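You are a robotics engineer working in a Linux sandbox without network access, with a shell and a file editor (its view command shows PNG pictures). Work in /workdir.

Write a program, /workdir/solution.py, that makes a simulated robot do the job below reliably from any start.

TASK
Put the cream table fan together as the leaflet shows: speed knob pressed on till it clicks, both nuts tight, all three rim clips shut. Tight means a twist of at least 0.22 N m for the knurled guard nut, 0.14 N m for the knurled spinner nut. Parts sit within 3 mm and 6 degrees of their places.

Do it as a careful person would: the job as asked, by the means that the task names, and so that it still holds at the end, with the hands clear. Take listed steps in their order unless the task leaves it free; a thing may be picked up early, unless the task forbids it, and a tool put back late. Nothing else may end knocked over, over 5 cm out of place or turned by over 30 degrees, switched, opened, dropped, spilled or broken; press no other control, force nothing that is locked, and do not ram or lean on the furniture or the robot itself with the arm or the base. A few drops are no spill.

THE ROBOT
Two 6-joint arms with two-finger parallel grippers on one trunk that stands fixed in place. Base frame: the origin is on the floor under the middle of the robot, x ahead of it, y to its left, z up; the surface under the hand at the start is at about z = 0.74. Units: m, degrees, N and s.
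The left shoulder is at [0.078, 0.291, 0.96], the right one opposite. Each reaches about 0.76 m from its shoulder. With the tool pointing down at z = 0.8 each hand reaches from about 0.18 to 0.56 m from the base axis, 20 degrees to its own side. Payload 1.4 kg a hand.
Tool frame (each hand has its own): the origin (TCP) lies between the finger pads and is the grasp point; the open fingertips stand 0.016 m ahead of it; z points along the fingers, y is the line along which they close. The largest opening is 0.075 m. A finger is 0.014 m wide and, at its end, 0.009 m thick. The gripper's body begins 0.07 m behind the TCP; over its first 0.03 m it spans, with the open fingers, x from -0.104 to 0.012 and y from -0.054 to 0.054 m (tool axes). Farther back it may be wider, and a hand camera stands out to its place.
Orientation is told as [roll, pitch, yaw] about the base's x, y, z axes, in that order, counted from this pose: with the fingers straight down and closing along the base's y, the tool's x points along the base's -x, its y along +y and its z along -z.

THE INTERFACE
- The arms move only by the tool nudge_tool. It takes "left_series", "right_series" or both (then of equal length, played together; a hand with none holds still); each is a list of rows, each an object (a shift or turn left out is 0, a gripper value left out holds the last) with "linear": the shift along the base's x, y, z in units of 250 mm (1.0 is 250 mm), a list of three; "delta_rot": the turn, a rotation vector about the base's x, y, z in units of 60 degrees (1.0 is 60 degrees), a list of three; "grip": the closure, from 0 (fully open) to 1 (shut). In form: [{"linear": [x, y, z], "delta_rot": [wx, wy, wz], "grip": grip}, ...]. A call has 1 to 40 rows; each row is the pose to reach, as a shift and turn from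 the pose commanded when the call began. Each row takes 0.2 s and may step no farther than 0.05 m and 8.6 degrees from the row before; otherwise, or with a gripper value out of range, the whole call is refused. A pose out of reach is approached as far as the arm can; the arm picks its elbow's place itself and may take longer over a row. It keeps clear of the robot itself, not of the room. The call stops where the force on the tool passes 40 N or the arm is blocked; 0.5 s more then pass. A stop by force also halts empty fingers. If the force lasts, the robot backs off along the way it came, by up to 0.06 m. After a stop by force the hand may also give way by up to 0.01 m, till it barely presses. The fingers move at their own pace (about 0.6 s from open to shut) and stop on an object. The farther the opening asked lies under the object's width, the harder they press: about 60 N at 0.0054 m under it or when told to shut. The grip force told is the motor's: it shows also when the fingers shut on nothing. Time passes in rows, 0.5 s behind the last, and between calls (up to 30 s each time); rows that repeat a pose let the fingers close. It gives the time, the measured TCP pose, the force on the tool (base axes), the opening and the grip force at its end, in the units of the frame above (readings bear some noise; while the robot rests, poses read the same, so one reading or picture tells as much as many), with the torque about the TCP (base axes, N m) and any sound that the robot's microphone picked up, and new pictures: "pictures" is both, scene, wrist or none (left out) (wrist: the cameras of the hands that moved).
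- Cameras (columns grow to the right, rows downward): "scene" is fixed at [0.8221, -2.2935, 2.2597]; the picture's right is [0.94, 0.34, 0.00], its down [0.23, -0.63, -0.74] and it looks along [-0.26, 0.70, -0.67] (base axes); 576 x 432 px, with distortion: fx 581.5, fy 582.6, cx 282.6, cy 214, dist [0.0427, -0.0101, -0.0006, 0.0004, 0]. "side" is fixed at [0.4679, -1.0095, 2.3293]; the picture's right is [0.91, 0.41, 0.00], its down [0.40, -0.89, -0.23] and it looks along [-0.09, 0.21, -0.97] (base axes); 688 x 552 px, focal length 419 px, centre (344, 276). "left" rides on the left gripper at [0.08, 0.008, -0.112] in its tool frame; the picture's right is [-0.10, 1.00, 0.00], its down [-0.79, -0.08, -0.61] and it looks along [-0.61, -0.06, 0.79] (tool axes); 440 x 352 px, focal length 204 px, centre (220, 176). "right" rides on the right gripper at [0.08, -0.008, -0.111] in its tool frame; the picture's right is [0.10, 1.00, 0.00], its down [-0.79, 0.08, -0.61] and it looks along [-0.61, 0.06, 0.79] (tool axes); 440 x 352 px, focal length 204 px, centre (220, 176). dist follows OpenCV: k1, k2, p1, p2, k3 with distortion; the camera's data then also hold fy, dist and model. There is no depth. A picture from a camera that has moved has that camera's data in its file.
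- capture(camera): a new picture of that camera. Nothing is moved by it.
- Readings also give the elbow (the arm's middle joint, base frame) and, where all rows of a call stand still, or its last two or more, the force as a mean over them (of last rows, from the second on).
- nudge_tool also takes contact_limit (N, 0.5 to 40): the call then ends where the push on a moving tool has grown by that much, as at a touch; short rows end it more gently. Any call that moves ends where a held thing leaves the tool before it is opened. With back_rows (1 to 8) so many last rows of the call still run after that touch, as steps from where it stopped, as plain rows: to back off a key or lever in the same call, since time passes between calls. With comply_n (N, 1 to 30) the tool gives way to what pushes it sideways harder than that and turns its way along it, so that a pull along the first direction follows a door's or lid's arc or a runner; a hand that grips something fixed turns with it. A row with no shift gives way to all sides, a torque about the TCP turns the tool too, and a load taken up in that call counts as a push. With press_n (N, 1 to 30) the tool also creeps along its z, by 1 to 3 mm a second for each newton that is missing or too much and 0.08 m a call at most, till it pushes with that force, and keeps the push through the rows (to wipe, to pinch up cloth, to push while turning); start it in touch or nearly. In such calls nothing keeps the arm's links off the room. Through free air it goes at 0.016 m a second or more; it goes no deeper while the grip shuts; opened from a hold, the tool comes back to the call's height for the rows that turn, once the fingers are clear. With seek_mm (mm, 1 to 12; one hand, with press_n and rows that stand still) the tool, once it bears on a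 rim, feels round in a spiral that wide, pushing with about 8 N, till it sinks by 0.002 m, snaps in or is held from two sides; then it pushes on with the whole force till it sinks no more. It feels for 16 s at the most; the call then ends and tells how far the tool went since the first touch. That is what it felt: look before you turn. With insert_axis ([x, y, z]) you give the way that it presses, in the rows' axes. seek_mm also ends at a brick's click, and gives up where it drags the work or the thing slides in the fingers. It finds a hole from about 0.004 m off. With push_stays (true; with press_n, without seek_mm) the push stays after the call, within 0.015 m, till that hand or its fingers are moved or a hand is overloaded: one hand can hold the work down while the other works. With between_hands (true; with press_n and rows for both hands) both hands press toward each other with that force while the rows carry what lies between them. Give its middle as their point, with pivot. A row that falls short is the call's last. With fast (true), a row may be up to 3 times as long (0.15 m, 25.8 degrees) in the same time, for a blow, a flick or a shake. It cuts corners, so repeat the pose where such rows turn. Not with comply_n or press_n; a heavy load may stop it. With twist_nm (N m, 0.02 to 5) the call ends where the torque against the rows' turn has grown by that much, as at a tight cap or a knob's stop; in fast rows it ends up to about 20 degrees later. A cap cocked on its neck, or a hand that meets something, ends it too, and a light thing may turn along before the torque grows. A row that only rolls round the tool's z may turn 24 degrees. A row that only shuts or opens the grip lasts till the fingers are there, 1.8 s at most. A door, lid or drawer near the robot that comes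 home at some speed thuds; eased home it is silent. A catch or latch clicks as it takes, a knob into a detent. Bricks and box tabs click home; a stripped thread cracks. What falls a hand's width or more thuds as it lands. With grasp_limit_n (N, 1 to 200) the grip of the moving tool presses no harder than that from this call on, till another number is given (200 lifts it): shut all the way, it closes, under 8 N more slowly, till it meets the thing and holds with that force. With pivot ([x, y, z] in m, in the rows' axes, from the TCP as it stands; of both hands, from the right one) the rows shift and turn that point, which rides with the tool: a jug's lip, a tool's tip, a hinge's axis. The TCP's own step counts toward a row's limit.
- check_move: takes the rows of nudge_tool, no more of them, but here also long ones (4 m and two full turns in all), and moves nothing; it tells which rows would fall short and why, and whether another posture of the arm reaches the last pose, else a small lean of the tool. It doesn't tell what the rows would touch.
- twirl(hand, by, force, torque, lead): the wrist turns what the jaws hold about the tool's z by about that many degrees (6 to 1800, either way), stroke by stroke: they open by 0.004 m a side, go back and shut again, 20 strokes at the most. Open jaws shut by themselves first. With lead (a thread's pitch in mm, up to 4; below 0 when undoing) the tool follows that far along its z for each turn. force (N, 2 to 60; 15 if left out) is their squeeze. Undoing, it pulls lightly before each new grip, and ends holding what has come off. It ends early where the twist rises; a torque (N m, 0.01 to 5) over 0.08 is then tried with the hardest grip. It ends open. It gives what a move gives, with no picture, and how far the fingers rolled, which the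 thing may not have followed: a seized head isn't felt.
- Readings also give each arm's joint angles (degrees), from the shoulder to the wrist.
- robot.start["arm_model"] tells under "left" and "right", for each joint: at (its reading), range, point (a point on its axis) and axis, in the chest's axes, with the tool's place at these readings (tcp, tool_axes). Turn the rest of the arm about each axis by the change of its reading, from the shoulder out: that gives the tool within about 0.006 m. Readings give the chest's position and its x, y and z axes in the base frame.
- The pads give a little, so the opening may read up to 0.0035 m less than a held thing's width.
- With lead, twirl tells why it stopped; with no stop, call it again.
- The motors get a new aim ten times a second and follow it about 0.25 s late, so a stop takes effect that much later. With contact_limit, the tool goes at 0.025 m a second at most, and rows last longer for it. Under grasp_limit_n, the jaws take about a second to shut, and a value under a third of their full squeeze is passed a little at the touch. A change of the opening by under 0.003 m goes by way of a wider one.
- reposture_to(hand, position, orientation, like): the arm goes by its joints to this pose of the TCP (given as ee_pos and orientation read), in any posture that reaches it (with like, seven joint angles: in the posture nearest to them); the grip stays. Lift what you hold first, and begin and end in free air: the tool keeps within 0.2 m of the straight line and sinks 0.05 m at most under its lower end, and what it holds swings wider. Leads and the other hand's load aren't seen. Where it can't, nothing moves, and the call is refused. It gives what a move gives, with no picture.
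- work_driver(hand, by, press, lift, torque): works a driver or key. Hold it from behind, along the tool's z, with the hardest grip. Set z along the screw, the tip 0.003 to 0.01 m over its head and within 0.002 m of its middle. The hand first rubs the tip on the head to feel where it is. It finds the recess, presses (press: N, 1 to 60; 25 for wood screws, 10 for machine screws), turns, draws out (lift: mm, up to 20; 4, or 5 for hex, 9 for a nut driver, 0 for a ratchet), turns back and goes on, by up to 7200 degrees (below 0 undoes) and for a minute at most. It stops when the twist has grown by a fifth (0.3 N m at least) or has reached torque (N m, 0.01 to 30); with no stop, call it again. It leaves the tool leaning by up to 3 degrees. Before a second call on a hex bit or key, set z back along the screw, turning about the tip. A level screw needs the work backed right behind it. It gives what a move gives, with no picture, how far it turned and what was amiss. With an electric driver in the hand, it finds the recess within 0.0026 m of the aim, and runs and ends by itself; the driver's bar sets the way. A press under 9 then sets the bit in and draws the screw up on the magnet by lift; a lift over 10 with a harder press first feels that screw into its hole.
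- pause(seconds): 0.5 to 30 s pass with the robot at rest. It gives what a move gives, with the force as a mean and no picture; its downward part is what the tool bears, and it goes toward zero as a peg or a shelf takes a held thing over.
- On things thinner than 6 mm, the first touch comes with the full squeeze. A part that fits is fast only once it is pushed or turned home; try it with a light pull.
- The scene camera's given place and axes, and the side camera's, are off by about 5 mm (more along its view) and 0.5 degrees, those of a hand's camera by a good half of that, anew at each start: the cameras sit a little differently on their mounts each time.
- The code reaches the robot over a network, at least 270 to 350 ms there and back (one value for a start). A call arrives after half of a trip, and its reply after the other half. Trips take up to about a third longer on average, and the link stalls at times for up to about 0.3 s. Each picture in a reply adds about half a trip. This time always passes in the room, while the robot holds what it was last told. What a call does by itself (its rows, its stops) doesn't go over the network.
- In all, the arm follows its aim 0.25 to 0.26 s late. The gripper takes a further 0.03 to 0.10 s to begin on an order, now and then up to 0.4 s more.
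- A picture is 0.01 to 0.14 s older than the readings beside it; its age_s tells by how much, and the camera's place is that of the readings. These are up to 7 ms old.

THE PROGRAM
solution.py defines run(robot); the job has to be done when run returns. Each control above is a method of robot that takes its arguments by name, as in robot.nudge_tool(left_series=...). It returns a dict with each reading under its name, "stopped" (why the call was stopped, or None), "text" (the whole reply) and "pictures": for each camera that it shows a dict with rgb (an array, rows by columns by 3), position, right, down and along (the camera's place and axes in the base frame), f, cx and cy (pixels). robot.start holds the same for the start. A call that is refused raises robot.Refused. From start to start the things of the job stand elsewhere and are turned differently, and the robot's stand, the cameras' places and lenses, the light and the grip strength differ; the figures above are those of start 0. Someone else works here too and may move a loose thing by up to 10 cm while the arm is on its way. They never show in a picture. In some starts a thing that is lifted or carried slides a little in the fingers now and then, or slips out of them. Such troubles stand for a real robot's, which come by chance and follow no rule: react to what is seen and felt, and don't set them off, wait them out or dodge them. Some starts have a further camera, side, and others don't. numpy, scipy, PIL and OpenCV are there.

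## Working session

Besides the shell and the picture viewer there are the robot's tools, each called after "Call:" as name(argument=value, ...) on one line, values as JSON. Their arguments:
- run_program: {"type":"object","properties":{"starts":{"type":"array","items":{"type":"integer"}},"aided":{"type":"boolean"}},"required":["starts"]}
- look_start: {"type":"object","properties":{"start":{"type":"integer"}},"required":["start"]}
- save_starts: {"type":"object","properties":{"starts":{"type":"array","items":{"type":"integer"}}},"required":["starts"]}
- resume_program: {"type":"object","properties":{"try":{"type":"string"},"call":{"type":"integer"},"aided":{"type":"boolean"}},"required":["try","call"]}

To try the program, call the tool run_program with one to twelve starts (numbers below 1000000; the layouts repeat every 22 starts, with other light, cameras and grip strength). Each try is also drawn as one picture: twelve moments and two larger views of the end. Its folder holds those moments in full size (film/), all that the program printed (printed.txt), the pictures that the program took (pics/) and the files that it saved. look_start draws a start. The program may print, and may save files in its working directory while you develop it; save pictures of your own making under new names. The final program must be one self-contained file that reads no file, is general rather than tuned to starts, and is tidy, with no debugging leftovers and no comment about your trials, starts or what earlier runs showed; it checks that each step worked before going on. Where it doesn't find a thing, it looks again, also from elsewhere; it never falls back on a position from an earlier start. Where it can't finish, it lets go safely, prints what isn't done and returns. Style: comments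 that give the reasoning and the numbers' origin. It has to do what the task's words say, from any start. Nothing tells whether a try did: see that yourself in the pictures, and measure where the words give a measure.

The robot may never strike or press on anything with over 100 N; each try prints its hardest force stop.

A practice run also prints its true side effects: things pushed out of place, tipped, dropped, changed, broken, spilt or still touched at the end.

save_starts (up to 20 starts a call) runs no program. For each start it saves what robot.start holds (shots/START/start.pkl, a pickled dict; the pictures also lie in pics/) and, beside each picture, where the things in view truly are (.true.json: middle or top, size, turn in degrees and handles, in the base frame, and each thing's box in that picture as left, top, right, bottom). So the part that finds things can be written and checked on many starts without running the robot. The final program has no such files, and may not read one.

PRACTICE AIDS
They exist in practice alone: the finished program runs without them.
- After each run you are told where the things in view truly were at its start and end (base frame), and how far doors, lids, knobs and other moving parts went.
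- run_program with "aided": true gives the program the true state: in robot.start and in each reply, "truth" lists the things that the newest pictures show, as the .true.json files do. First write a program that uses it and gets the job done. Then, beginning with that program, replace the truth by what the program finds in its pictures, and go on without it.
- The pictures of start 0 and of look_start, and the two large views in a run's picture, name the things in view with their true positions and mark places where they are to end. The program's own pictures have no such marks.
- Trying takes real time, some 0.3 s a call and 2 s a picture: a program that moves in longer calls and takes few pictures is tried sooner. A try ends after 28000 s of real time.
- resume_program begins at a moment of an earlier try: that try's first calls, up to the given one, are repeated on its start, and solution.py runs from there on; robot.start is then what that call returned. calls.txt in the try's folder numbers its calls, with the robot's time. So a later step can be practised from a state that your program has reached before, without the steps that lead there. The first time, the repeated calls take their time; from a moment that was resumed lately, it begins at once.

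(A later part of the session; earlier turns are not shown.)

```bash
cd /workdir; cat src/e_shapes.py src/g_find.py
```

```text
# ---------------------------------------------------------------- the fan and its parts
# Sizes in m, measured in close pictures of the hands' cameras. Each thing has its origin in the
# middle of its foot; the fan has it under the shaft, with x along the hinge and the nose at -y.

STEM = np.array([0.0, -0.0976, 0.023])      # foot of the knob's stem
STEM_TOP = 0.033
FACE = 0.1495                               # the motor's face
PIN = 0.027                                 # a pin stands so far to either side on the face, along x
BOSS_TOP = 0.163                            # thread of the guard nut
COLLAR_TOP = 0.1675                         # the propeller rests here
SHAFT_TOP = 0.2025                          # thread of the spinner nut
BLADE = np.array([[17, -8, 3], [50, -35, 5], [63, -32, 7], [74, -16, 10], [76.5, -1, 12.5], [74, 21, 15.5],
                  [66, 37, 18.5], [49.5, 45.5, 23], [20, 7, 22]]) / 1000
CLIP_TURNS = (90.0, 210.0, 330.0)           # the first clip goes to the fan's back
HINGE = np.array([0.0955, 0.0, 0.006])      # of a clip that lies along x
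CLIP_ANGLES = np.array([0.0, 28, 40, 55, 70, 85, 100, 110])     # from under 25 degrees a clip snaps shut


class Thing:
    """A part: how it looks, what room it takes and where it is."""

    def __init__(self, name, shape, sign, bodies, radius, height, period=None, turn_in=None, extra=()):
        self.name, self.shape, self.sign, self.bodies = name, shape, sign, bodies
        self.radius, self.height = radius, height
        self.period = period    # degrees after which it looks the same; None for a round thing
        self.turn_in = turn_in  # tells the turn of a thing whose outline does not
        self.pose = None
        self.strayed = False    # it is no longer at its pose
        self.holder = None      # the arm that holds it
        self.in_hand = self.as_gripped = None   # its pose in that tool's frame: now, and when gripped or after a slide
        self.on_fan = None      # its pose in the fan's frame, once it has been put there
        self.outline = np.concatenate([cloud[::1 + len(cloud) // 30] for cloud in shape.solids + shape.marks + list(extra)])
        self.span = norm(self.outline[:, :2]).max() + 0.005

    @property
    def p(self):
        return self.pose[0]

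    @property
    def yaw(self):
        return float(bearing(self.pose[1][:, 0]))

    @property
    def tilt(self):
        return float(np.degrees(np.arccos(min(self.pose[1][2, 2], 1))))

    def at(self, local):
        return self.pose[0] + np.asarray(local) @ self.pose[1].T

    def distance(self, points, bodies=None):
        local = (points - self.pose[0]) @ self.pose[1]
        # Far from the thing, its distance need not be exact.
        found = np.maximum(norm(local[..., :2]) - self.span, local[..., 2] - self.height)
        near = found < 0.12
        found[near] = np.min([body(local[near]) for body in bodies or self.bodies], 0)
        return found

    def covers(self):
        return [self.at(solid) for solid in self.shape.solids]


def make_fan():
    base = np.r_[lathe((0.0626, 0.001), (0.0626, 0.013), (0.0606, 0.0226)),
                 lathe((0.0344, 0.001), (0.0344, 0.013), (0.0322, 0.0226), centre=(0, -0.0876))]
    motor = lathe((0.035, 0.072), (0.041, 0.088), (0.041, 0.143), (0.0385, FACE))
    yoke = [block((s * 0.0425, s * 0.0485), (-0.0118, 0.0118), (0.0226, 0.117)) for s in (1, -1)]
    hinge = [lathe((0.0096, s * 0.0485), (0.0096, s * 0.0563))[:, [2, 0, 1]] + [0, 0, 0.1043] for s in (1, -1)]
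    shape = Shape([base, motor, lathe((0.0036, COLLAR_TOP), (0.0036, SHAFT_TOP))] + yoke,
                  hinge + [lathe((0.0145, FACE), (0.0145, BOSS_TOP)),
                           lathe((0.003, STEM[2]), (0.003, STEM_TOP), centre=STEM[:2])],
                  [(circle(0.0385, FACE), 1)])
    bodies = [tube(0, 0.063, 0, 0.023), tube(0, 0.049, 0, 0.023, (0, -0.044)), tube(0, 0.035, 0, 0.023, (0, -0.088)),
              tube(0, 0.003, 0, STEM_TOP, STEM[:2]), tube(0, 0.041, 0.07, FACE), tube(0, 0.015, 0.1, BOSS_TOP),
              tube(0, 0.004, 0.1, SHAFT_TOP), box([0, 0, 0.06], [0.057, 0.012, 0.057])]
    sign = Sign(0.02, 0.6 * LIGHT - BLUE, [base], limit=0.3)
    return Thing("fan", shape, sign, bodies, 0.063, SHAFT_TOP, 360)


def make_knob():
    shape = Shape([lathe((0.0133, 0.0008), (0.0133, 0.0165), (0.0122, 0.018))], rings=[(circle(0.0122, 0.018), 0)])
    return Thing("speed knob", shape, Sign(0.014, BLUE, shape.solids), [tube(0, 0.0133, 0, 0.018)], 0.0133, 0.018)


def pin_holes_turn(views, pose, turns, covers):
    """By which of the turns the rear guard lies off a pose: its two pin holes are darker than the plate round them."""
    spots = np.r_[circle(0.0012, 0.0015, (PIN, 0))[::6], circle(0.005, 0.0015, (PIN, 0))[::6]]
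    points = pose[0] + spots @ inverse(pose[1] @ spin(np.r_[turns, turns + 180]))
    light = np.array([tint_at([view], points, LIGHT, covers) for view in views])
    dark = np.clip(np.nan_to_num(light[..., 6:].mean(2) - light[..., :6].mean(2)), -0.2, 0.2)
    return summit(turns, dark.reshape(-1, len(turns)).sum(0))


def make_rear_guard():
    pin_holes = [(circle(0.0024, 0.0015, (x, 0)), -1) for x in (PIN, -PIN)]
    shape = Shape(marks=[lathe((0.0899, 0.0315), (0.0899, 0.033))],
                  rings=[(circle(0.0364, 0.0015), 1), (circle(0.0147, 0.0015), -1), (circle(0.0847, 0.032), -1),
                         (circle(0.0599, 0.0024), WIRE), (circle(0.0768, 0.0116), WIRE)] + pin_holes)
    bodies = [tube(0, 0.066, 0, 0.004), tube(0.066, 0.08, 0.002, 0.014), tube(0.08, 0.09, 0.012, 0.034)]
    sign = Sign(0.0015, LIGHT, [circle(0.0364, 0)], holes=[circle(0.0147, 0)])
    return Thing("rear guard", shape, sign, bodies, 0.09, 0.034, 180, pin_holes_turn, [circle(0.06, 0), circle(0.077, 0.01)])


def make_guard_nut():
    shape = Shape([lathe((0.0221, 0), (0.0221, 0.0148))], rings=[(circle(0.0156, 0.0148), 0)])
    return Thing("guard nut", shape, Sign(0.012, -LIGHT, shape.solids), [tube(0, 0.0222, 0, 0.015)], 0.0222, 0.015)


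def make_propeller():
    shape = Shape([lathe((0.0198, 0), (0.0198, 0.0255))] + [BLADE @ spin(a).T for a in (0, 120, 240)],
                  rings=[(circle(0.0198, 0.0255), 0), (circle(0.0037, 0.0255), -1)])
    # A blade is steep at the hub and flattens outward: two slabs stand for it.
    slabs = [box(spin(a) @ [x, y, 0.013], half, spin(a) @ about([1, 0, 0], slope)) for a in (0, 120, 240)
             for x, y, half, slope in ((0.028, 0, [0.01, 0.018, 0.001], 35), (0.057, 0.004, [0.02, 0.04, 0.002], 13))]
    return Thing("propeller", shape, Sign(0.015, BLUE, shape.solids), [tube(0, 0.02, 0, 0.0255)] + slabs, 0.077, 0.0255, 120)


def make_spinner():
    shape = Shape([lathe((0.015, 0.0016), (0.0158, 0.0139), (0.0121, 0.019))], rings=[(circle(0.0121, 0.019), 0)])
    sign = Sign(0.015, LIGHT - 0.5 * BLUE, [circle(0.015, 0)], limit=0.3)
    return Thing("spinner nut", shape, sign, [tube(0, 0.0152, 0, 0.019)], 0.0152, 0.019)


def tab_marks(views, pose, bearings, angles, covers):
    """Blue pixels less other pixels that a clip's tab would cover, for each bearing on the guard and each angle.

    At an angle of 0 the tab hangs down from its hinge, shut."""
    across, along = np.meshgrid(np.linspace(-0.0075, 0.0075, 7), np.linspace(-0.019, 0.001, 8))
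    tab = np.c_[0 * across.ravel(), across.ravel(), along.ravel()]
    frames = pose[1] @ spin(bearings)[:, None]
    R = frames @ about([0, -1, 0], np.asarray(angles, float))
    points = (pose[0] + frames @ HINGE)[:, :, None] + tab @ inverse(R)
    marks = np.zeros(R.shape[:2])
    for view in views:
        # The bench and the wires have a blueness of -0.1 to 0.1, the tabs of 0.3 (in glare) to 0.8.
        blue = np.clip((tint_at([view], points.reshape(-1, len(tab), 3), BLUE, covers) - 0.24) / 0.1, -1, 1)
        sight = points.mean(2) - view.p
        area = 0.017 * (0.022 * np.abs((unit(sight) * R[..., 0]).sum(-1)) + 0.002) * (view.f / norm(sight)) ** 2
        marks += area * np.nan_to_num(blue).mean(1).reshape(marks.shape)
    return marks


def tabs_turn(views, pose, turns, covers):
    """By which of the turns the front guard lies off a pose: its clips are blue, whether open or shut."""
    marks = [tab_marks(views, pose, turns + clip, CLIP_ANGLES, covers).max(1) for clip in CLIP_TURNS]
    return summit(turns, np.maximum(marks, 0).sum(0))


def make_front_guard():
    shape = Shape(marks=[lathe((0.0247, 0.0437), (0.0247, 0.054), (0.022, 0.0565)), lathe((0.0927, 0.0008), (0.0927, 0.0062))],
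                  rings=[(circle(0.058, 0.0388), WIRE), (circle(0.0772, 0.0279), WIRE)])
    dome = [(0.0935, 0.007), (0.087, 0.019), (0.079, 0.029), (0.068, 0.035), (0.055, 0.041), (0.036, 0.044), (0.025, 0.0565)]
    clips = [box(spin(a) @ [0.106, 0, 0.008], [0.013, 0.009, 0.007], spin(a)) for a in CLIP_TURNS]
    sign = Sign(0.0565, BLUE, [circle(0.0235, 0)])
    tab_ends = [block([0.115], (-0.009, 0.009), (0.004, 0.014)) @ spin(a).T for a in CLIP_TURNS]
    return Thing("front guard", shape, sign, [tube(0, r, 0, z) for r, z in dome] + clips, 0.0935, 0.0565, 120, tabs_turn, tab_ends)


# ---------------------------------------------------------------- keeping track of the things

# The right hand's poses for a look round (the left one's are mirrored): bearing and distance from the
# shoulder, height, and the tool's azimuth from that bearing, its lean and its roll. They clear the
# finished fan, and swing every joint widely, which is what tells the joints' errors apart.
SURVEY = [(25, 0.24, 1.01, 0, 3, 0), (40, 0.27, 1.02, 0, 6, 70), (12, 0.27, 1.02, 0, 6, -70), (8, 0.35, 1.02, 0, 15, 0),
          (8, 0.42, 1.03, 10, 28, 55), (28, 0.46, 1.03, -10, 30, -50), (35, 0.39, 1.03, 0, 20, 0),
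          (38, 0.36, 1.03, 40, 25, 0), (25, 0.37, 1.03, -45, 25, 0), (25, 0.27, 1.03, 0, 35, 0),
          (22, 0.48, 1.04, 0, 40, 0), (18, 0.33, 1.03, 30, 22, -80), (25, 0.31, 1.03, -30, 22, 80)]
# Support of a fit. In plain sight a shape gets 0.7 and more on its thing, and mostly under 0.5 on anything else.
PLAIN, SURE = 0.7, 0.52
NEAR, FAR = (4, 3, 2, 1.5), (10, 8, 6, 4, 3, 2, 1.5)    # reaches of a fit


def steep(sight):
    return -2 * sight[:, 2]


class Finder(Cell):
    """Finds the things, and finds them again."""

    def __init__(self, robot):
        super().__init__(robot)
        self.area = None    # outline of a part of the bench that is sure to be free for the parts
        rear = self.rear.shape
        self.head = Shape(marks=[m + FACE * UP for m in rear.marks] + [lathe((0.0036, 0.172), (0.0036, SHAFT_TOP))],
                          rings=[(ring + FACE * UP, kind) for ring, kind in rear.rings])

    def covers(self, *but):
        return [solid for t in self.things if t.pose is not None and t not in but for solid in t.covers()]

    def survey(self, swerve=0.0):
        """Pictures of the bench from both hands; the swerve (degrees) varies their places."""
        views = []
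        for arm in self.arms:
            self.park(self.other(arm))
            for way, distance, height, azimuth, lean, roll in SURVEY:
                way = -arm.side * (way + swerve)
                p = np.r_[(arm.shoulder + distance * heading(way))[:2], height]
                if self.go(arm, (p, tool(way - arm.side * azimuth, lean, -arm.side * roll))):
                    views.append(self.look(arm))
        self.park(self.right)
        return views

    def take_stock(self):
        """Calibrate the arms and find the fan and its parts, looking round again while any is missing."""
        views = []
        for swerve in (0.0, -10.0, 10.0):
            latest = self.survey(swerve)
            views = views[-len(latest):] + latest
            try:
                points = calibrate(self.arms, views, 1)
            except Trouble:
                continue
            # The floor's many spots tell what is level, and the things' feet how high the bench is.
            floor = fit_plane(points[points[:, 2] < 0.2], np.geomspace(0.1, 0.01, 8))
            shift, R = level(self.arms, views, floor, None)
            points = points @ R.T + shift
            for thing in self.things:
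                thing.pose = None
            if all([self.locate(thing, latest, rise=0.006) for thing in self.things]):
                break
        missing = [thing.name for thing in self.things if thing.pose is None]
        if missing:
            raise Trouble("not found: " + ", ".join(missing))
        shift, R = level(self.arms, views, fit_plane(np.array([t.p for t in self.things]), [0.003, 0.002], 0.02), TABLE)
        points = points @ R.T + shift
        for thing in self.things:
            thing.pose = np.r_[(R @ thing.p + shift)[:2], TABLE], thing.pose[1]
            self.refit(thing, latest, [0.002, 0.002, 0, 0, 0, 2], NEAR[2:])
        corners = np.concatenate([circle(thing.radius, 0, thing.p[:2])[:, :2] for thing in self.things])
        self.area = corners[hull_of(corners)]
        # Spots above the bench that belong to none of the things are clutter, unless they lie alone.
        keep = (points[:, 2] > TABLE + 0.008) & (points[:, 2] < 1.2) & (norm(points[:, :2]) < 1.2) & (points[:, 0] > 0.17)
        points = points[keep & (np.min([thing.distance(points) for thing in self.things], 0) > 0.02)]
        if len(points) > 3:
            self.clutter = cKDTree(points[cKDTree(points).query(points, 3)[0][:, 2] < 0.03])

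    def place(self, thing, pose):
        """Note where a thing is, and so where all is that rides with it."""
        thing.pose, thing.strayed = pose, False
        if thing.holder:
            thing.in_hand = relative(thing.holder.pose(), pose)
        if thing.on_fan:
            thing.on_fan = relative(self.fan.pose, pose)
        for part in self.things:
            if thing is self.fan and part.on_fan:
                part.pose = compose(pose, part.on_fan)

    def match(self, thing, views, guess, doubt, reaches, axes=np.eye(3)):
        """Fit a thing's shape, without noting the result."""
        doubt = np.array(doubt, float) * [1, 1, 1, 1, 1, bool(thing.period)]
        return fit(thing.shape, views, guess, doubt, reaches, self.covers(thing), axes)

    def track_clips(self, views):
        """Correct the front guard's turn, which only its clips show."""
        turned = tabs_turn(views, self.front.pose, np.arange(-20, 20.1), self.blue_covers())
        self.place(self.front, (self.front.p, self.front.pose[1] @ spin(turned or 0.0)))

    def blue_covers(self):
        """What is blue near the front guard's clips, and must not be taken for them."""
        parts = [part for part in (self.propeller, self.knob) if part.pose is not None]
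        return [part.at(lathe((part.radius, 0), (part.radius, part.height))) for part in parts]

    def refit(self, thing, views, doubt, reaches=NEAR):
        """Correct a thing's pose from pictures; returns whether they show it there."""
        found = self.match(thing, views, thing.pose, doubt, reaches)
        if found.support > SURE:
            self.place(thing, found.pose)
        return found.support > SURE

    def locate(self, thing, views, rise=0.001, near=None):
        """Seek a thing on the bench by its colour, and test the likeliest places by its outline.

        rise: doubt about the bench's height; near: a point from which it cannot be far."""
        others = [t for t in self.things if t is not thing and t.pose is not None and not (t.strayed or t.on_fan)]

        def allowed(feet):
            free = np.min([np.ones(len(feet))] + [t.distance(feet + 0.008 * UP) for t in others], 0) > 0.6 * thing.radius
            return free if near is None else free & (norm((feet - near)[:, :2]) < 0.2)

        yaws = np.arange(0, thing.period, 10.0) if thing.period and not thing.turn_in else [0.0]
        best = Fit(None, SURE + 0.1)
        for _, guess in thing.sign.search(views, yaws, allowed)[:8]:
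            doubt = [0.006, 0.006, rise, 0, 0, 5 * (len(yaws) > 1)]
            found = fit(thing.shape, views, guess, doubt, (7, 5, 4, 3, 2, 1.5), self.covers(thing))
            best = max(best, found, key=lambda f: f.support)
            if best.support > PLAIN:
                break
        turned = None if best.pose is None else 0.0
        if best.pose is not None and thing.turn_in:
            turned = thing.turn_in(views, best.pose, np.arange(-8.0, thing.period + 8), self.covers(thing))
        if turned is not None:
            self.place(thing, (best.pose[0], best.pose[1] @ spin(turned)))
        return turned is not None

    def find_again(self, thing):
        """Look for a thing round its last place, and failing that all over the bench."""
        last, views = thing.p, []
        for arm in self.arms:
            self.park(self.other(arm))
            for side in (1, -1):
                across = side * heading(self.facing(arm, last) + 90)
                if self.watch(arm, last, lambda sight: steep(sight) + sight @ across, (0.25, 0.31), [thing]):
                    views.append(self.look(arm))
        self.park(self.right)
        if not (views and self.locate(thing, views, near=last)) and not self.locate(thing, views + self.survey()):
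            raise Trouble(f"the {thing.name} is not to be seen")

    def confirm(self, thing, views, doubt=0.004):
        """Make sure from close by that a loose thing is still where it was, and correct its pose."""
        if not self.refit(thing, views, [doubt, doubt, 0.001, 0, 0, 3], FAR[1:]):
            thing.strayed = True
            raise Trouble(f"the {thing.name} is not where it was")
        if thing is self.front:
            self.track_clips(views)

    def track_fan(self, views):
        """Correct the fan's pose: pushes shift it by millimetres. The rear guard, once on, shows best where it is."""
        guess = np.r_[self.fan.p[:2], TABLE], self.fan.pose[1]
        shape = self.head if self.rear.on_fan else self.fan.shape
        covers = self.covers(self.fan, self.rear)
        found = fit(shape, views, guess, [0.002, 0.002, 0.001, 0, 0, 1], NEAR, covers)
        if found.support < PLAIN:
            wide = fit(shape, views, guess, [0.006, 0.006, 0.001, 0, 0, 3], FAR, covers)
            found = wide if wide.support > found.support + 0.05 else found
        # The wires of a guard in front hide much, and are not modelled: less support has to do.
        if found.support < SURE - 0.12:
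            self.fan.strayed = True
            raise Trouble("the fan is not where it was")
        self.place(self.fan, found.pose)

    def track_load(self, arm, views):
        """Correct the pose of what a hand holds. It can slide between the pads, and turn about their axis."""
        part = self.held(arm)
        axes = arm.pose()[1]
        doubt = [0.002, 0.0005, 0.002, 1, 2, 1] if part is not self.rear else [0.002, 0.002, 0.002, 2, 2, 2]
        if not part.period:     # turning about its own axis would change nothing that is seen
            across = axes[:, 1]
            axes, doubt = np.c_[np.cross(across, part.pose[1][:, 2]), across, part.pose[1][:, 2]], doubt[:5] + [0]
        # Each fit begins where the part was gripped. A camera tells distance badly, and errors would add up.
        guess = compose(arm.pose(), part.as_gripped)
        found = self.match(part, views, guess, doubt, NEAR, axes)
        if found.support < PLAIN:
            wide = self.match(part, views, guess, 3 * np.array(doubt), FAR, axes)
            if wide.support > found.support + 0.05:
                found, part.as_gripped = wide, relative(arm.pose(), wide.pose)
        if found.support < SURE - 0.07:
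            raise Trouble(f"the {part.name} has shifted in the fingers")
        self.place(part, found.pose)
```

```bash
cd /workdir; cat src/h_carry.py
```

```text
# ---------------------------------------------------------------- grasping and carrying

TURNS = np.arange(0, 360, 10.0)     # ways round a part from which a hand may come
LEANS = np.arange(0, 56, 5.0)
TIPS = np.tile(FINGER_POINTS[:, 2], 2) > -0.02


def fingertip(lean):
    """The point of the fingertips' end that a leaning hand brings onto a part's axis: near the lower corner."""
    ahead = 0.004 * np.clip(np.asarray(lean, float) / 20, -1, 1)
    return np.stack([ahead, 0 * ahead, 0 * ahead + 0.016], -1)


def pinch(azimuth, lean, low):
    """Tool poses that hold an upright cylinder, with the fingertips' lowest corner `low` over its foot.

    The fingers close along a level line, so the lean does not matter to the part."""
    azimuth, lean = np.broadcast_arrays(np.asarray(azimuth, float), np.asarray(lean, float))
    R, tip = tool(azimuth, lean), fingertip(lean)
    height = low + (0.007 - np.abs(tip[..., 0])) * np.abs(np.sin(np.radians(lean)))
    return height[..., None] * UP - apply(R, tip), R


def rim_grasps():
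    """Tool poses on the rear guard's rim. Its wall slopes by 33 degrees, and so must the pads."""
    side, lean, way = np.meshgrid([90.0, -90.0], np.arange(-10, 31, 5.0), TURNS, indexing="ij")
    slope = about([0, 1, 0], 33.0)
    R = slope @ tool(side, lean)
    p = [0.0868, 0, 0.033] - 0.012 * slope[:, 2] - apply(R, fingertip(lean))
    return apply(spin(way), p).reshape(-1, len(TURNS), 3), (spin(way) @ R).reshape(-1, len(TURNS), 3, 3), np.abs(lean).reshape(-1, len(TURNS))


class Hold:
    """The ways to hold a part: rows of like grasps, each from all ways round, in the part's frame."""

    def __init__(self, width, low=None, allowed=None):
        self.width = width
        self.opening = min(OPEN, width + 0.024)
        if low is None:
            self.p, self.R, lean = rim_grasps()
        else:
            way, lean = np.meshgrid(TURNS, LEANS)
            self.p, self.R = pinch(way, lean, low)
        self.cost = 0.003 * lean        # the more upright the hand, the better
        self.shunned = {hand: np.zeros(lean.shape) for hand in HANDS}   # what the grasps lose by failures
        self.allowed = np.ones(len(TURNS), bool) if allowed is None else allowed

    def fills(self, opening):
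        """Whether the fingers' opening is that of the part; the pads give by up to 3.5 mm."""
        return -0.0042 < opening - self.width < 0.004

    def shun(self, plan):
        """Make a grasp that has failed, and those like it, less likely to be chosen again."""
        rows, ways = np.indices(self.cost.shape)
        apart = np.hypot((rows - plan.row) / 2, wrap(ways - plan.way, len(TURNS)) / 3)
        self.shunned[plan.arm.name] += 0.25 * np.exp(-apart ** 2 / 2)

    def pose(self, row, way):
        return self.p[row, way], self.R[row, way]


class Plan:
    """A carry: the arm, its grasp, the degrees by which the part's goal is turned, and a mark for its ease."""

    GOOD = 1.25     # with 10 degrees left to every joint's limit and 9 mm of room, at both ends

    def __init__(self, mark=0.0, arm=None, row=0, way=0, turned=0.0):
        self.mark, self.arm, self.row, self.way, self.turned = mark, arm, row, way, turned


class Drag:
    """A slide of the propeller: marks for its end and for the whole, the arm and its tool's axes, the
    blade that is pushed on, the hub's way, and the parts that have to make room first."""

    def __init__(self, mark, gain, arm, blade, hubs, in_the_way):
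        self.mark, self.gain, self.arm, self.R = mark, gain, arm, None
        self.blade, self.hubs, self.in_the_way = blade, hubs, in_the_way


def best_of(plans):
    return max([Plan()] + list(plans), key=lambda plan: plan.mark)


def ablest(ends):
    """The arm that has the most ease at a goal."""
    return max(ends, key=lambda arm: ends[arm].clip(0).sum())


def lowest_tip(R):
    """From the TCP to the lowest point of the shut fingertips, for any stack of tool axes."""
    tips = FINGER_POINTS[FINGER_POINTS[:, 2] > 0.01]
    tips = np.r_[tips, tips * [1, -1, 1]] @ inverse(R)
    weight = np.exp(-(tips[..., 2:] - tips[..., 2:].min(-2, keepdims=True)) / 0.001)
    return (tips * weight).sum(-2) / weight.sum(-2)


HOVER = 0.04                                    # over a grasp: clear of all but the tallest part
BLADE_SPOT = np.array([0.056, 0.0, 0.011])      # the middle of a blade's upper face


class Carrier(Finder):
    """Finds grasps, picks parts up and sets them down."""

    def __init__(self, robot):
        super().__init__(robot)
        # A finger beside the propeller's hub stands in a gap between blades; the other one then
        # stands over the low half of a blade, which leaves the hub's upper 12 mm to hold.
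        by_blades = np.isin((TURNS + 90) % 60, (40, 50))
        self.holds = {self.knob: Hold(0.0266, 0.003), self.nut: Hold(0.0442, 0.003), self.spinner: Hold(0.0302, 0.003),
                      self.propeller: Hold(0.0396, 0.014, by_blades), self.front: Hold(0.0494, 0.045),
                      self.rear: Hold(0.006)}
        self.taken_from = None      # the pose from which the part in hand was picked up
        self.last_pick = None       # the hold and the plan of the last pick

    def play(self, arm, p, R, width=None, **options):
        reply = super().play(arm, p, R, width, **options)
        part = self.held(arm)
        if part and ("left the tool" in (reply["stopped"] or "") or not self.holds[part].fills(arm.width)):
            part.holder, part.strayed = None, True
            part.pose = np.r_[part.p[:2], TABLE], spin(part.yaw)
            raise Trouble(f"the {part.name} has slipped out of the fingers")
        return reply

    def hand_for(self, part, pose):
        """The tool pose that has a held part at a pose."""
        R = pose[1] @ part.in_hand[1].T
        return pose[0] - apply(R, part.in_hand[0]), R

    # ------------------------------------------------------------ choosing

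    def ease(self, arm, poses, lift, width, but):
        """How easily a hand comes down on poses from a height: 1 is ample, under 0 it does not work."""
        q, above = arm.solve(*poses), arm.solve(*raised(poses, lift))
        ease = (np.minimum(arm.margin(q), arm.margin(above)) - 5) / 20
        fine = ease > 0
        if fine.any():
            obstacles = self.obstacles(arm, but)
            del obstacles[2]        # the other arm will have made room
            centres, radii = arm_balls(arm, q[fine], width)
            centres[:, :FINGER_COUNT][:, TIPS, 2] += 0.012      # the fingertips are meant to come near the ground
            room = np.minimum(clearance(obstacles, centres, radii), clearance(obstacles, *arm_balls(arm, above[fine], width)))
            ease[fine] = np.minimum(ease[fine], (room - 0.006) / 0.012)
        return np.minimum(ease, 1)

    def ease_at(self, arm, part, pose, lift=HOVER):
        """The ease of each of a part's grasps, were the part at a pose."""
        hold = self.holds[part]
        return self.ease(arm, compose(pose, (hold.p, hold.R)), lift, hold.opening, [part])

    def pairing(self, arm, part, at_start, at_end, period):
        """The best grasp for both ends of a carry. The goal may be turned by any multiple of the period."""
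        hold = self.holds[part]
        shifts = np.arange(0, len(TURNS), int((period or 10) / 10))
        at_end = np.array([np.roll(at_end, -shift, 1) for shift in shifts])
        least = np.minimum(at_start, at_end)
        marks = 1 + least + 0.1 * (at_start + at_end) - hold.cost - hold.shunned[arm.name]
        marks = np.where((least > 0) & hold.allowed, np.maximum(marks, 0.01), 0)
        shift, row, way = np.unravel_index(marks.argmax(), marks.shape)
        return Plan(marks.max(), arm, row, way, TURNS[shifts[shift]])

    def plan(self, part, pose, ends, period):
        """The best carry from a pose; ends has each arm's ease at the goal."""
        return best_of(self.pairing(arm, part, self.ease_at(arm, part, pose), at_end, period)
                       for arm, at_end in ends.items() if at_end.max() > 0)

    def space(self, part, spots, but=()):
        """How much room a part would have round it at places on the bench."""
        # A small part needs room for the fingers that will fetch it.
        others = [lambda points, t=t: t.distance(points) - 0.015 * (t.radius < 0.03)
                  for t in self.things if t is not part and t not in but]
        others += [lambda points: self.clutter.query(points)[0]] * bool(self.clutter)
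        room = np.min([distance(spots + height * UP) for distance in others for height in (0.01, 0.03)], 0) - part.radius
        return np.where(inside(self.area, spots[:, :2], 0.01 - 0.6 * part.radius), room, -1.0)

    # ------------------------------------------------------------ doing

    def pick(self, part, plan):
        arm, hold = plan.arm, self.holds[part]
        grasp = lambda height: raised(compose(part.pose, hold.pose(plan.row, plan.way)), height)
        self.last_pick = hold, plan
        self.send(arm, grasp(HOVER), hold.opening)
        self.confirm(part, [self.look(arm)])
        self.line(arm, *grasp(0.008), step=0.015)
        self.confirm(part, [self.look(arm)], 0.002)
        if self.settle(arm, *grasp(0), within=0.0012, tries=4) > 0.004:
            part.strayed = True
            raise Trouble(f"the fingers do not get round the {part.name}")
        self.grip(arm, 0)
        if not hold.fills(arm.width):
            part.strayed = True
            raise Trouble(f"the fingers did not get hold of the {part.name}")
        # A part that is on the shaft has to come straight off it.
        on_shaft = norm((part.p - self.fan.p)[:2]) < 0.03
        above = grasp(max(TABLE + SHAFT_TOP + 0.01 - part.p[2], 0.015) if on_shaft else HOVER)
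        if part.p[2] < TABLE + 0.005:
            self.taken_from = part.pose
        part.holder, part.on_fan, part.in_hand = arm, None, relative(arm.pose(), part.pose)
        if part is not self.rear:
            part.in_hand[0][1] = 0      # the fingers have centred it
        part.as_gripped = part.in_hand
        self.line(arm, *above, step=0.005 if on_shaft else 0.015)
        self.track_load(arm, [self.look(arm)])

    def let_go(self, arm, width):
        """Open the fingers with the arm gone slack, so that it does not spring."""
        part = self.held(arm)
        self.lean_on(arm)
        if part:
            part.holder = None
        self.grip(arm, width)

    def draw_back(self, arm):
        """Draw the open fingers back along themselves, and a little up."""
        p, R = arm.pose()
        for back in (0.03 * R[:, 2] - 0.012 * UP, 0.03 * R[:, 2], -0.02 * UP):
            if arm.margin(arm.solve(p - back, R)) > 2:
                return self.line(arm, p - back, step=0.015)

    def set_down(self, arm, goal):
        part = self.held(arm)
        self.travel(arm, self.hand_for(part, raised(goal, HOVER)))
        self.line(arm, *self.hand_for(part, raised(goal, 0.005)), step=0.012)
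        self.line(arm, *self.hand_for(part, raised(goal, -0.001)), lead=self.lag(arm), step=0.003)
        self.let_go(arm, self.holds[part].opening)
        self.place(part, (np.r_[part.p[:2], TABLE], spin(part.yaw)))
        self.draw_back(arm)

    def relay(self, part, worth, reach):
        """Put a part on a spot of the bench to which `worth` gives a better mark; returns whether there was one.

        reach: the arm that will most likely take it on from there."""
        spots = np.transpose(grid(np.arange(0.2, 0.8, 0.02), np.arange(-0.4, 0.4, 0.02), [TABLE]))
        space = self.space(part, spots)
        spots, space = spots[space > 0.012], space[space > 0.012]
        # A hand has the most freedom about half a metre from its shoulder.
        order = np.abs(norm((spots - reach.shoulder)[:, :2]) - 0.5) - np.minimum(space, 0.06) + 0.1 * norm(spots - part.p)
        starts = {arm: self.ease_at(arm, part, part.pose) for arm in self.arms}
        best, goal, tried = Plan(worth(part.pose) + 0.2), None, 0
        for spot in spots[np.argsort(order)]:
            first = best_of(self.pairing(arm, part, at_start, self.ease_at(arm, part, (spot, part.pose[1])), None)
                            for arm, at_start in starts.items() if at_start.max() > 0)
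            if first.mark:
                pose, tried = (spot, part.pose[1] @ spin(first.turned)), tried + 1
                second = worth(pose)
                first.mark = min(first.mark + 0.3, second) + 0.01 * second
                if first.mark > best.mark:
                    best, goal = first, pose
            if best.mark > Plan.GOOD + 0.3 or tried > (25 if goal else 80):
                break
        if goal:
            self.pick(part, best)
            self.set_down(best.arm, goal)
        return bool(goal)

    def fetch(self, part, ends, period):
        """Pick a part up with a grasp that also works at its goal, first bringing it nearer if need be."""
        worth = lambda pose: self.plan(part, pose, ends, period).mark
        for _ in range(3):
            if worth(part.pose) >= Plan.GOOD or not self.relay(part, worth, ablest(ends)):
                break
        plan = self.plan(part, part.pose, ends, period)
        if not plan.mark:
            raise Trouble(f"no hand can carry the {part.name} to the fan")
        self.pick(part, plan)
        return plan

    # ------------------------------------------------------------ with the shut fingertips

    def touches(self, arm, part, point, R=None):
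        """Tool axes with which the fingertips might bear on a point of a part, and their ease; the upright are liked."""
        if R is None:
            R = tool(*grid(self.facing(arm, point) + np.arange(-70, 71, 10.0), np.arange(10, 66, 5.0), np.arange(-90, 91, 45.0)))
        return R, self.ease(arm, (point - lowest_tip(R), R), 0.025, 0, [part]) * (0.8 - 0.2 * R[:, 2, 2])

    def touch(self, arm, R, part, spot, depth, check):
        """Set the shut fingertips on a spot of a part, and go on by a depth. check: tests a picture on the way."""
        tip = lowest_tip(R)
        self.send(arm, (part.at(spot) - tip + 0.025 * UP, R), 0.0)
        check([self.look(arm)])
        self.line(arm, part.at(spot) - tip + 0.007 * UP, R, lead=self.lag(arm), step=0.008)
        self.settle(arm, part.at(spot) - tip + 0.005 * UP, R, within=0.0015, tries=3)
        self.line(arm, part.at(spot) - tip - depth * UP, R, lead=self.lag(arm, push=1.0), step=0.003)

    def plan_drag(self, worth):
        """How to slide the propeller, by a fingertip on a blade, to where `worth` gives it a better mark; or None."""
        part = self.propeller
        worth_at = lru_cache(None)(lambda x, y: worth(np.array([0.02 * x, 0.02 * y, TABLE])))
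        nuts = [nut for nut in (self.nut, self.spinner) if not nut.on_fan]
        least = min(0.008, self.space(part, part.p[None], nuts)[0] - 0.002)
        holds = {}
        for blade in (0.0, 120.0, 240.0):
            for arm in self.arms:
                R, ease = self.touches(arm, part, part.at(spin(blade) @ BLADE_SPOT))
                if ease.max() > 0:
                    holds[blade, arm] = R[ease > 0], ease[ease > 0]
        drags = []
        for way, distance in zip(*grid(np.arange(0, 360, 15.0), np.arange(0.03, 0.22, 0.02))):
            hubs = part.p + np.linspace(0, distance, 9)[:, None] * heading(way)
            if holds and self.space(part, hubs, nuts).min() > least:
                mark = worth_at(*np.round(hubs[-1, :2] / 0.02).astype(int))
                in_the_way = [nut for nut in nuts if self.in_swath(nut, nut.p, hubs)]
                for blade, arm in holds:
                    # The blade rises by 15 degrees anticlockwise, and the push tips it outward by 11.
                    # Down a slope of 17 degrees the fingertip slides off.
                    askew = np.radians(way - part.yaw - blade)
                    downhill = 11 * np.cos(askew) - 15 * np.sin(askew)
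                    cost = distance + 0.3 * len(in_the_way) + 0.04 * max(downhill - 5, 0)
                    drags.append(Drag(mark, mark - cost, arm, blade, hubs, in_the_way))
        best, best_total = None, -np.inf
        for drag in sorted(drags, key=lambda drag: -drag.gain)[:120]:
            if drag.gain + 0.6 > best_total and drag.mark > worth_at(*np.round(part.p[:2] / 0.02).astype(int)) + 0.05:
                R, ease = holds[drag.blade, drag.arm]
                tips = drag.hubs[[4, 8]] + part.pose[1] @ spin(drag.blade) @ BLADE_SPOT
                ease = np.min([ease] + [self.touches(drag.arm, part, tip, R)[1] for tip in tips], 0)
                if ease.max() > 0 and drag.gain + 0.6 * ease.max() > best_total:
                    best, best_total, drag.R = drag, drag.gain + 0.6 * ease.max(), R[ease.argmax()]
        return best

    def in_swath(self, part, spot, hubs):
        return norm((hubs - spot)[:, :2]).min() < self.propeller.radius + part.radius + 0.012

    def drag(self, drag):
        """Slide the propeller over the bench, and find where it has got to.

        Its friction on the bench acts right under the fingertip, so it does not turn."""
        part, arm = self.propeller, drag.arm
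        # The propeller tips till the blade rests on the bench, which takes the fingertip down by 7 mm.
        self.touch(arm, drag.R, part, spin(drag.blade) @ BLADE_SPOT, 0.007, lambda views: self.confirm(part, views))
        self.lean_on(arm, 4.0)
        start, R = arm.pose()
        self.line(arm, start + (drag.hubs[-1] - part.p) * [1, 1, 0], R, push=4.0, step=0.008)
        self.lean_on(arm)
        part.pose, part.strayed = (part.p + (arm.pose()[0] - start) * [1, 1, 0], part.pose[1]), True
        self.line(arm, arm.pose()[0] + 0.032 * UP, R, step=0.008)
        views = [self.look(arm)]
        if not self.locate(part, views, near=part.p):
            self.find_again(part)
```

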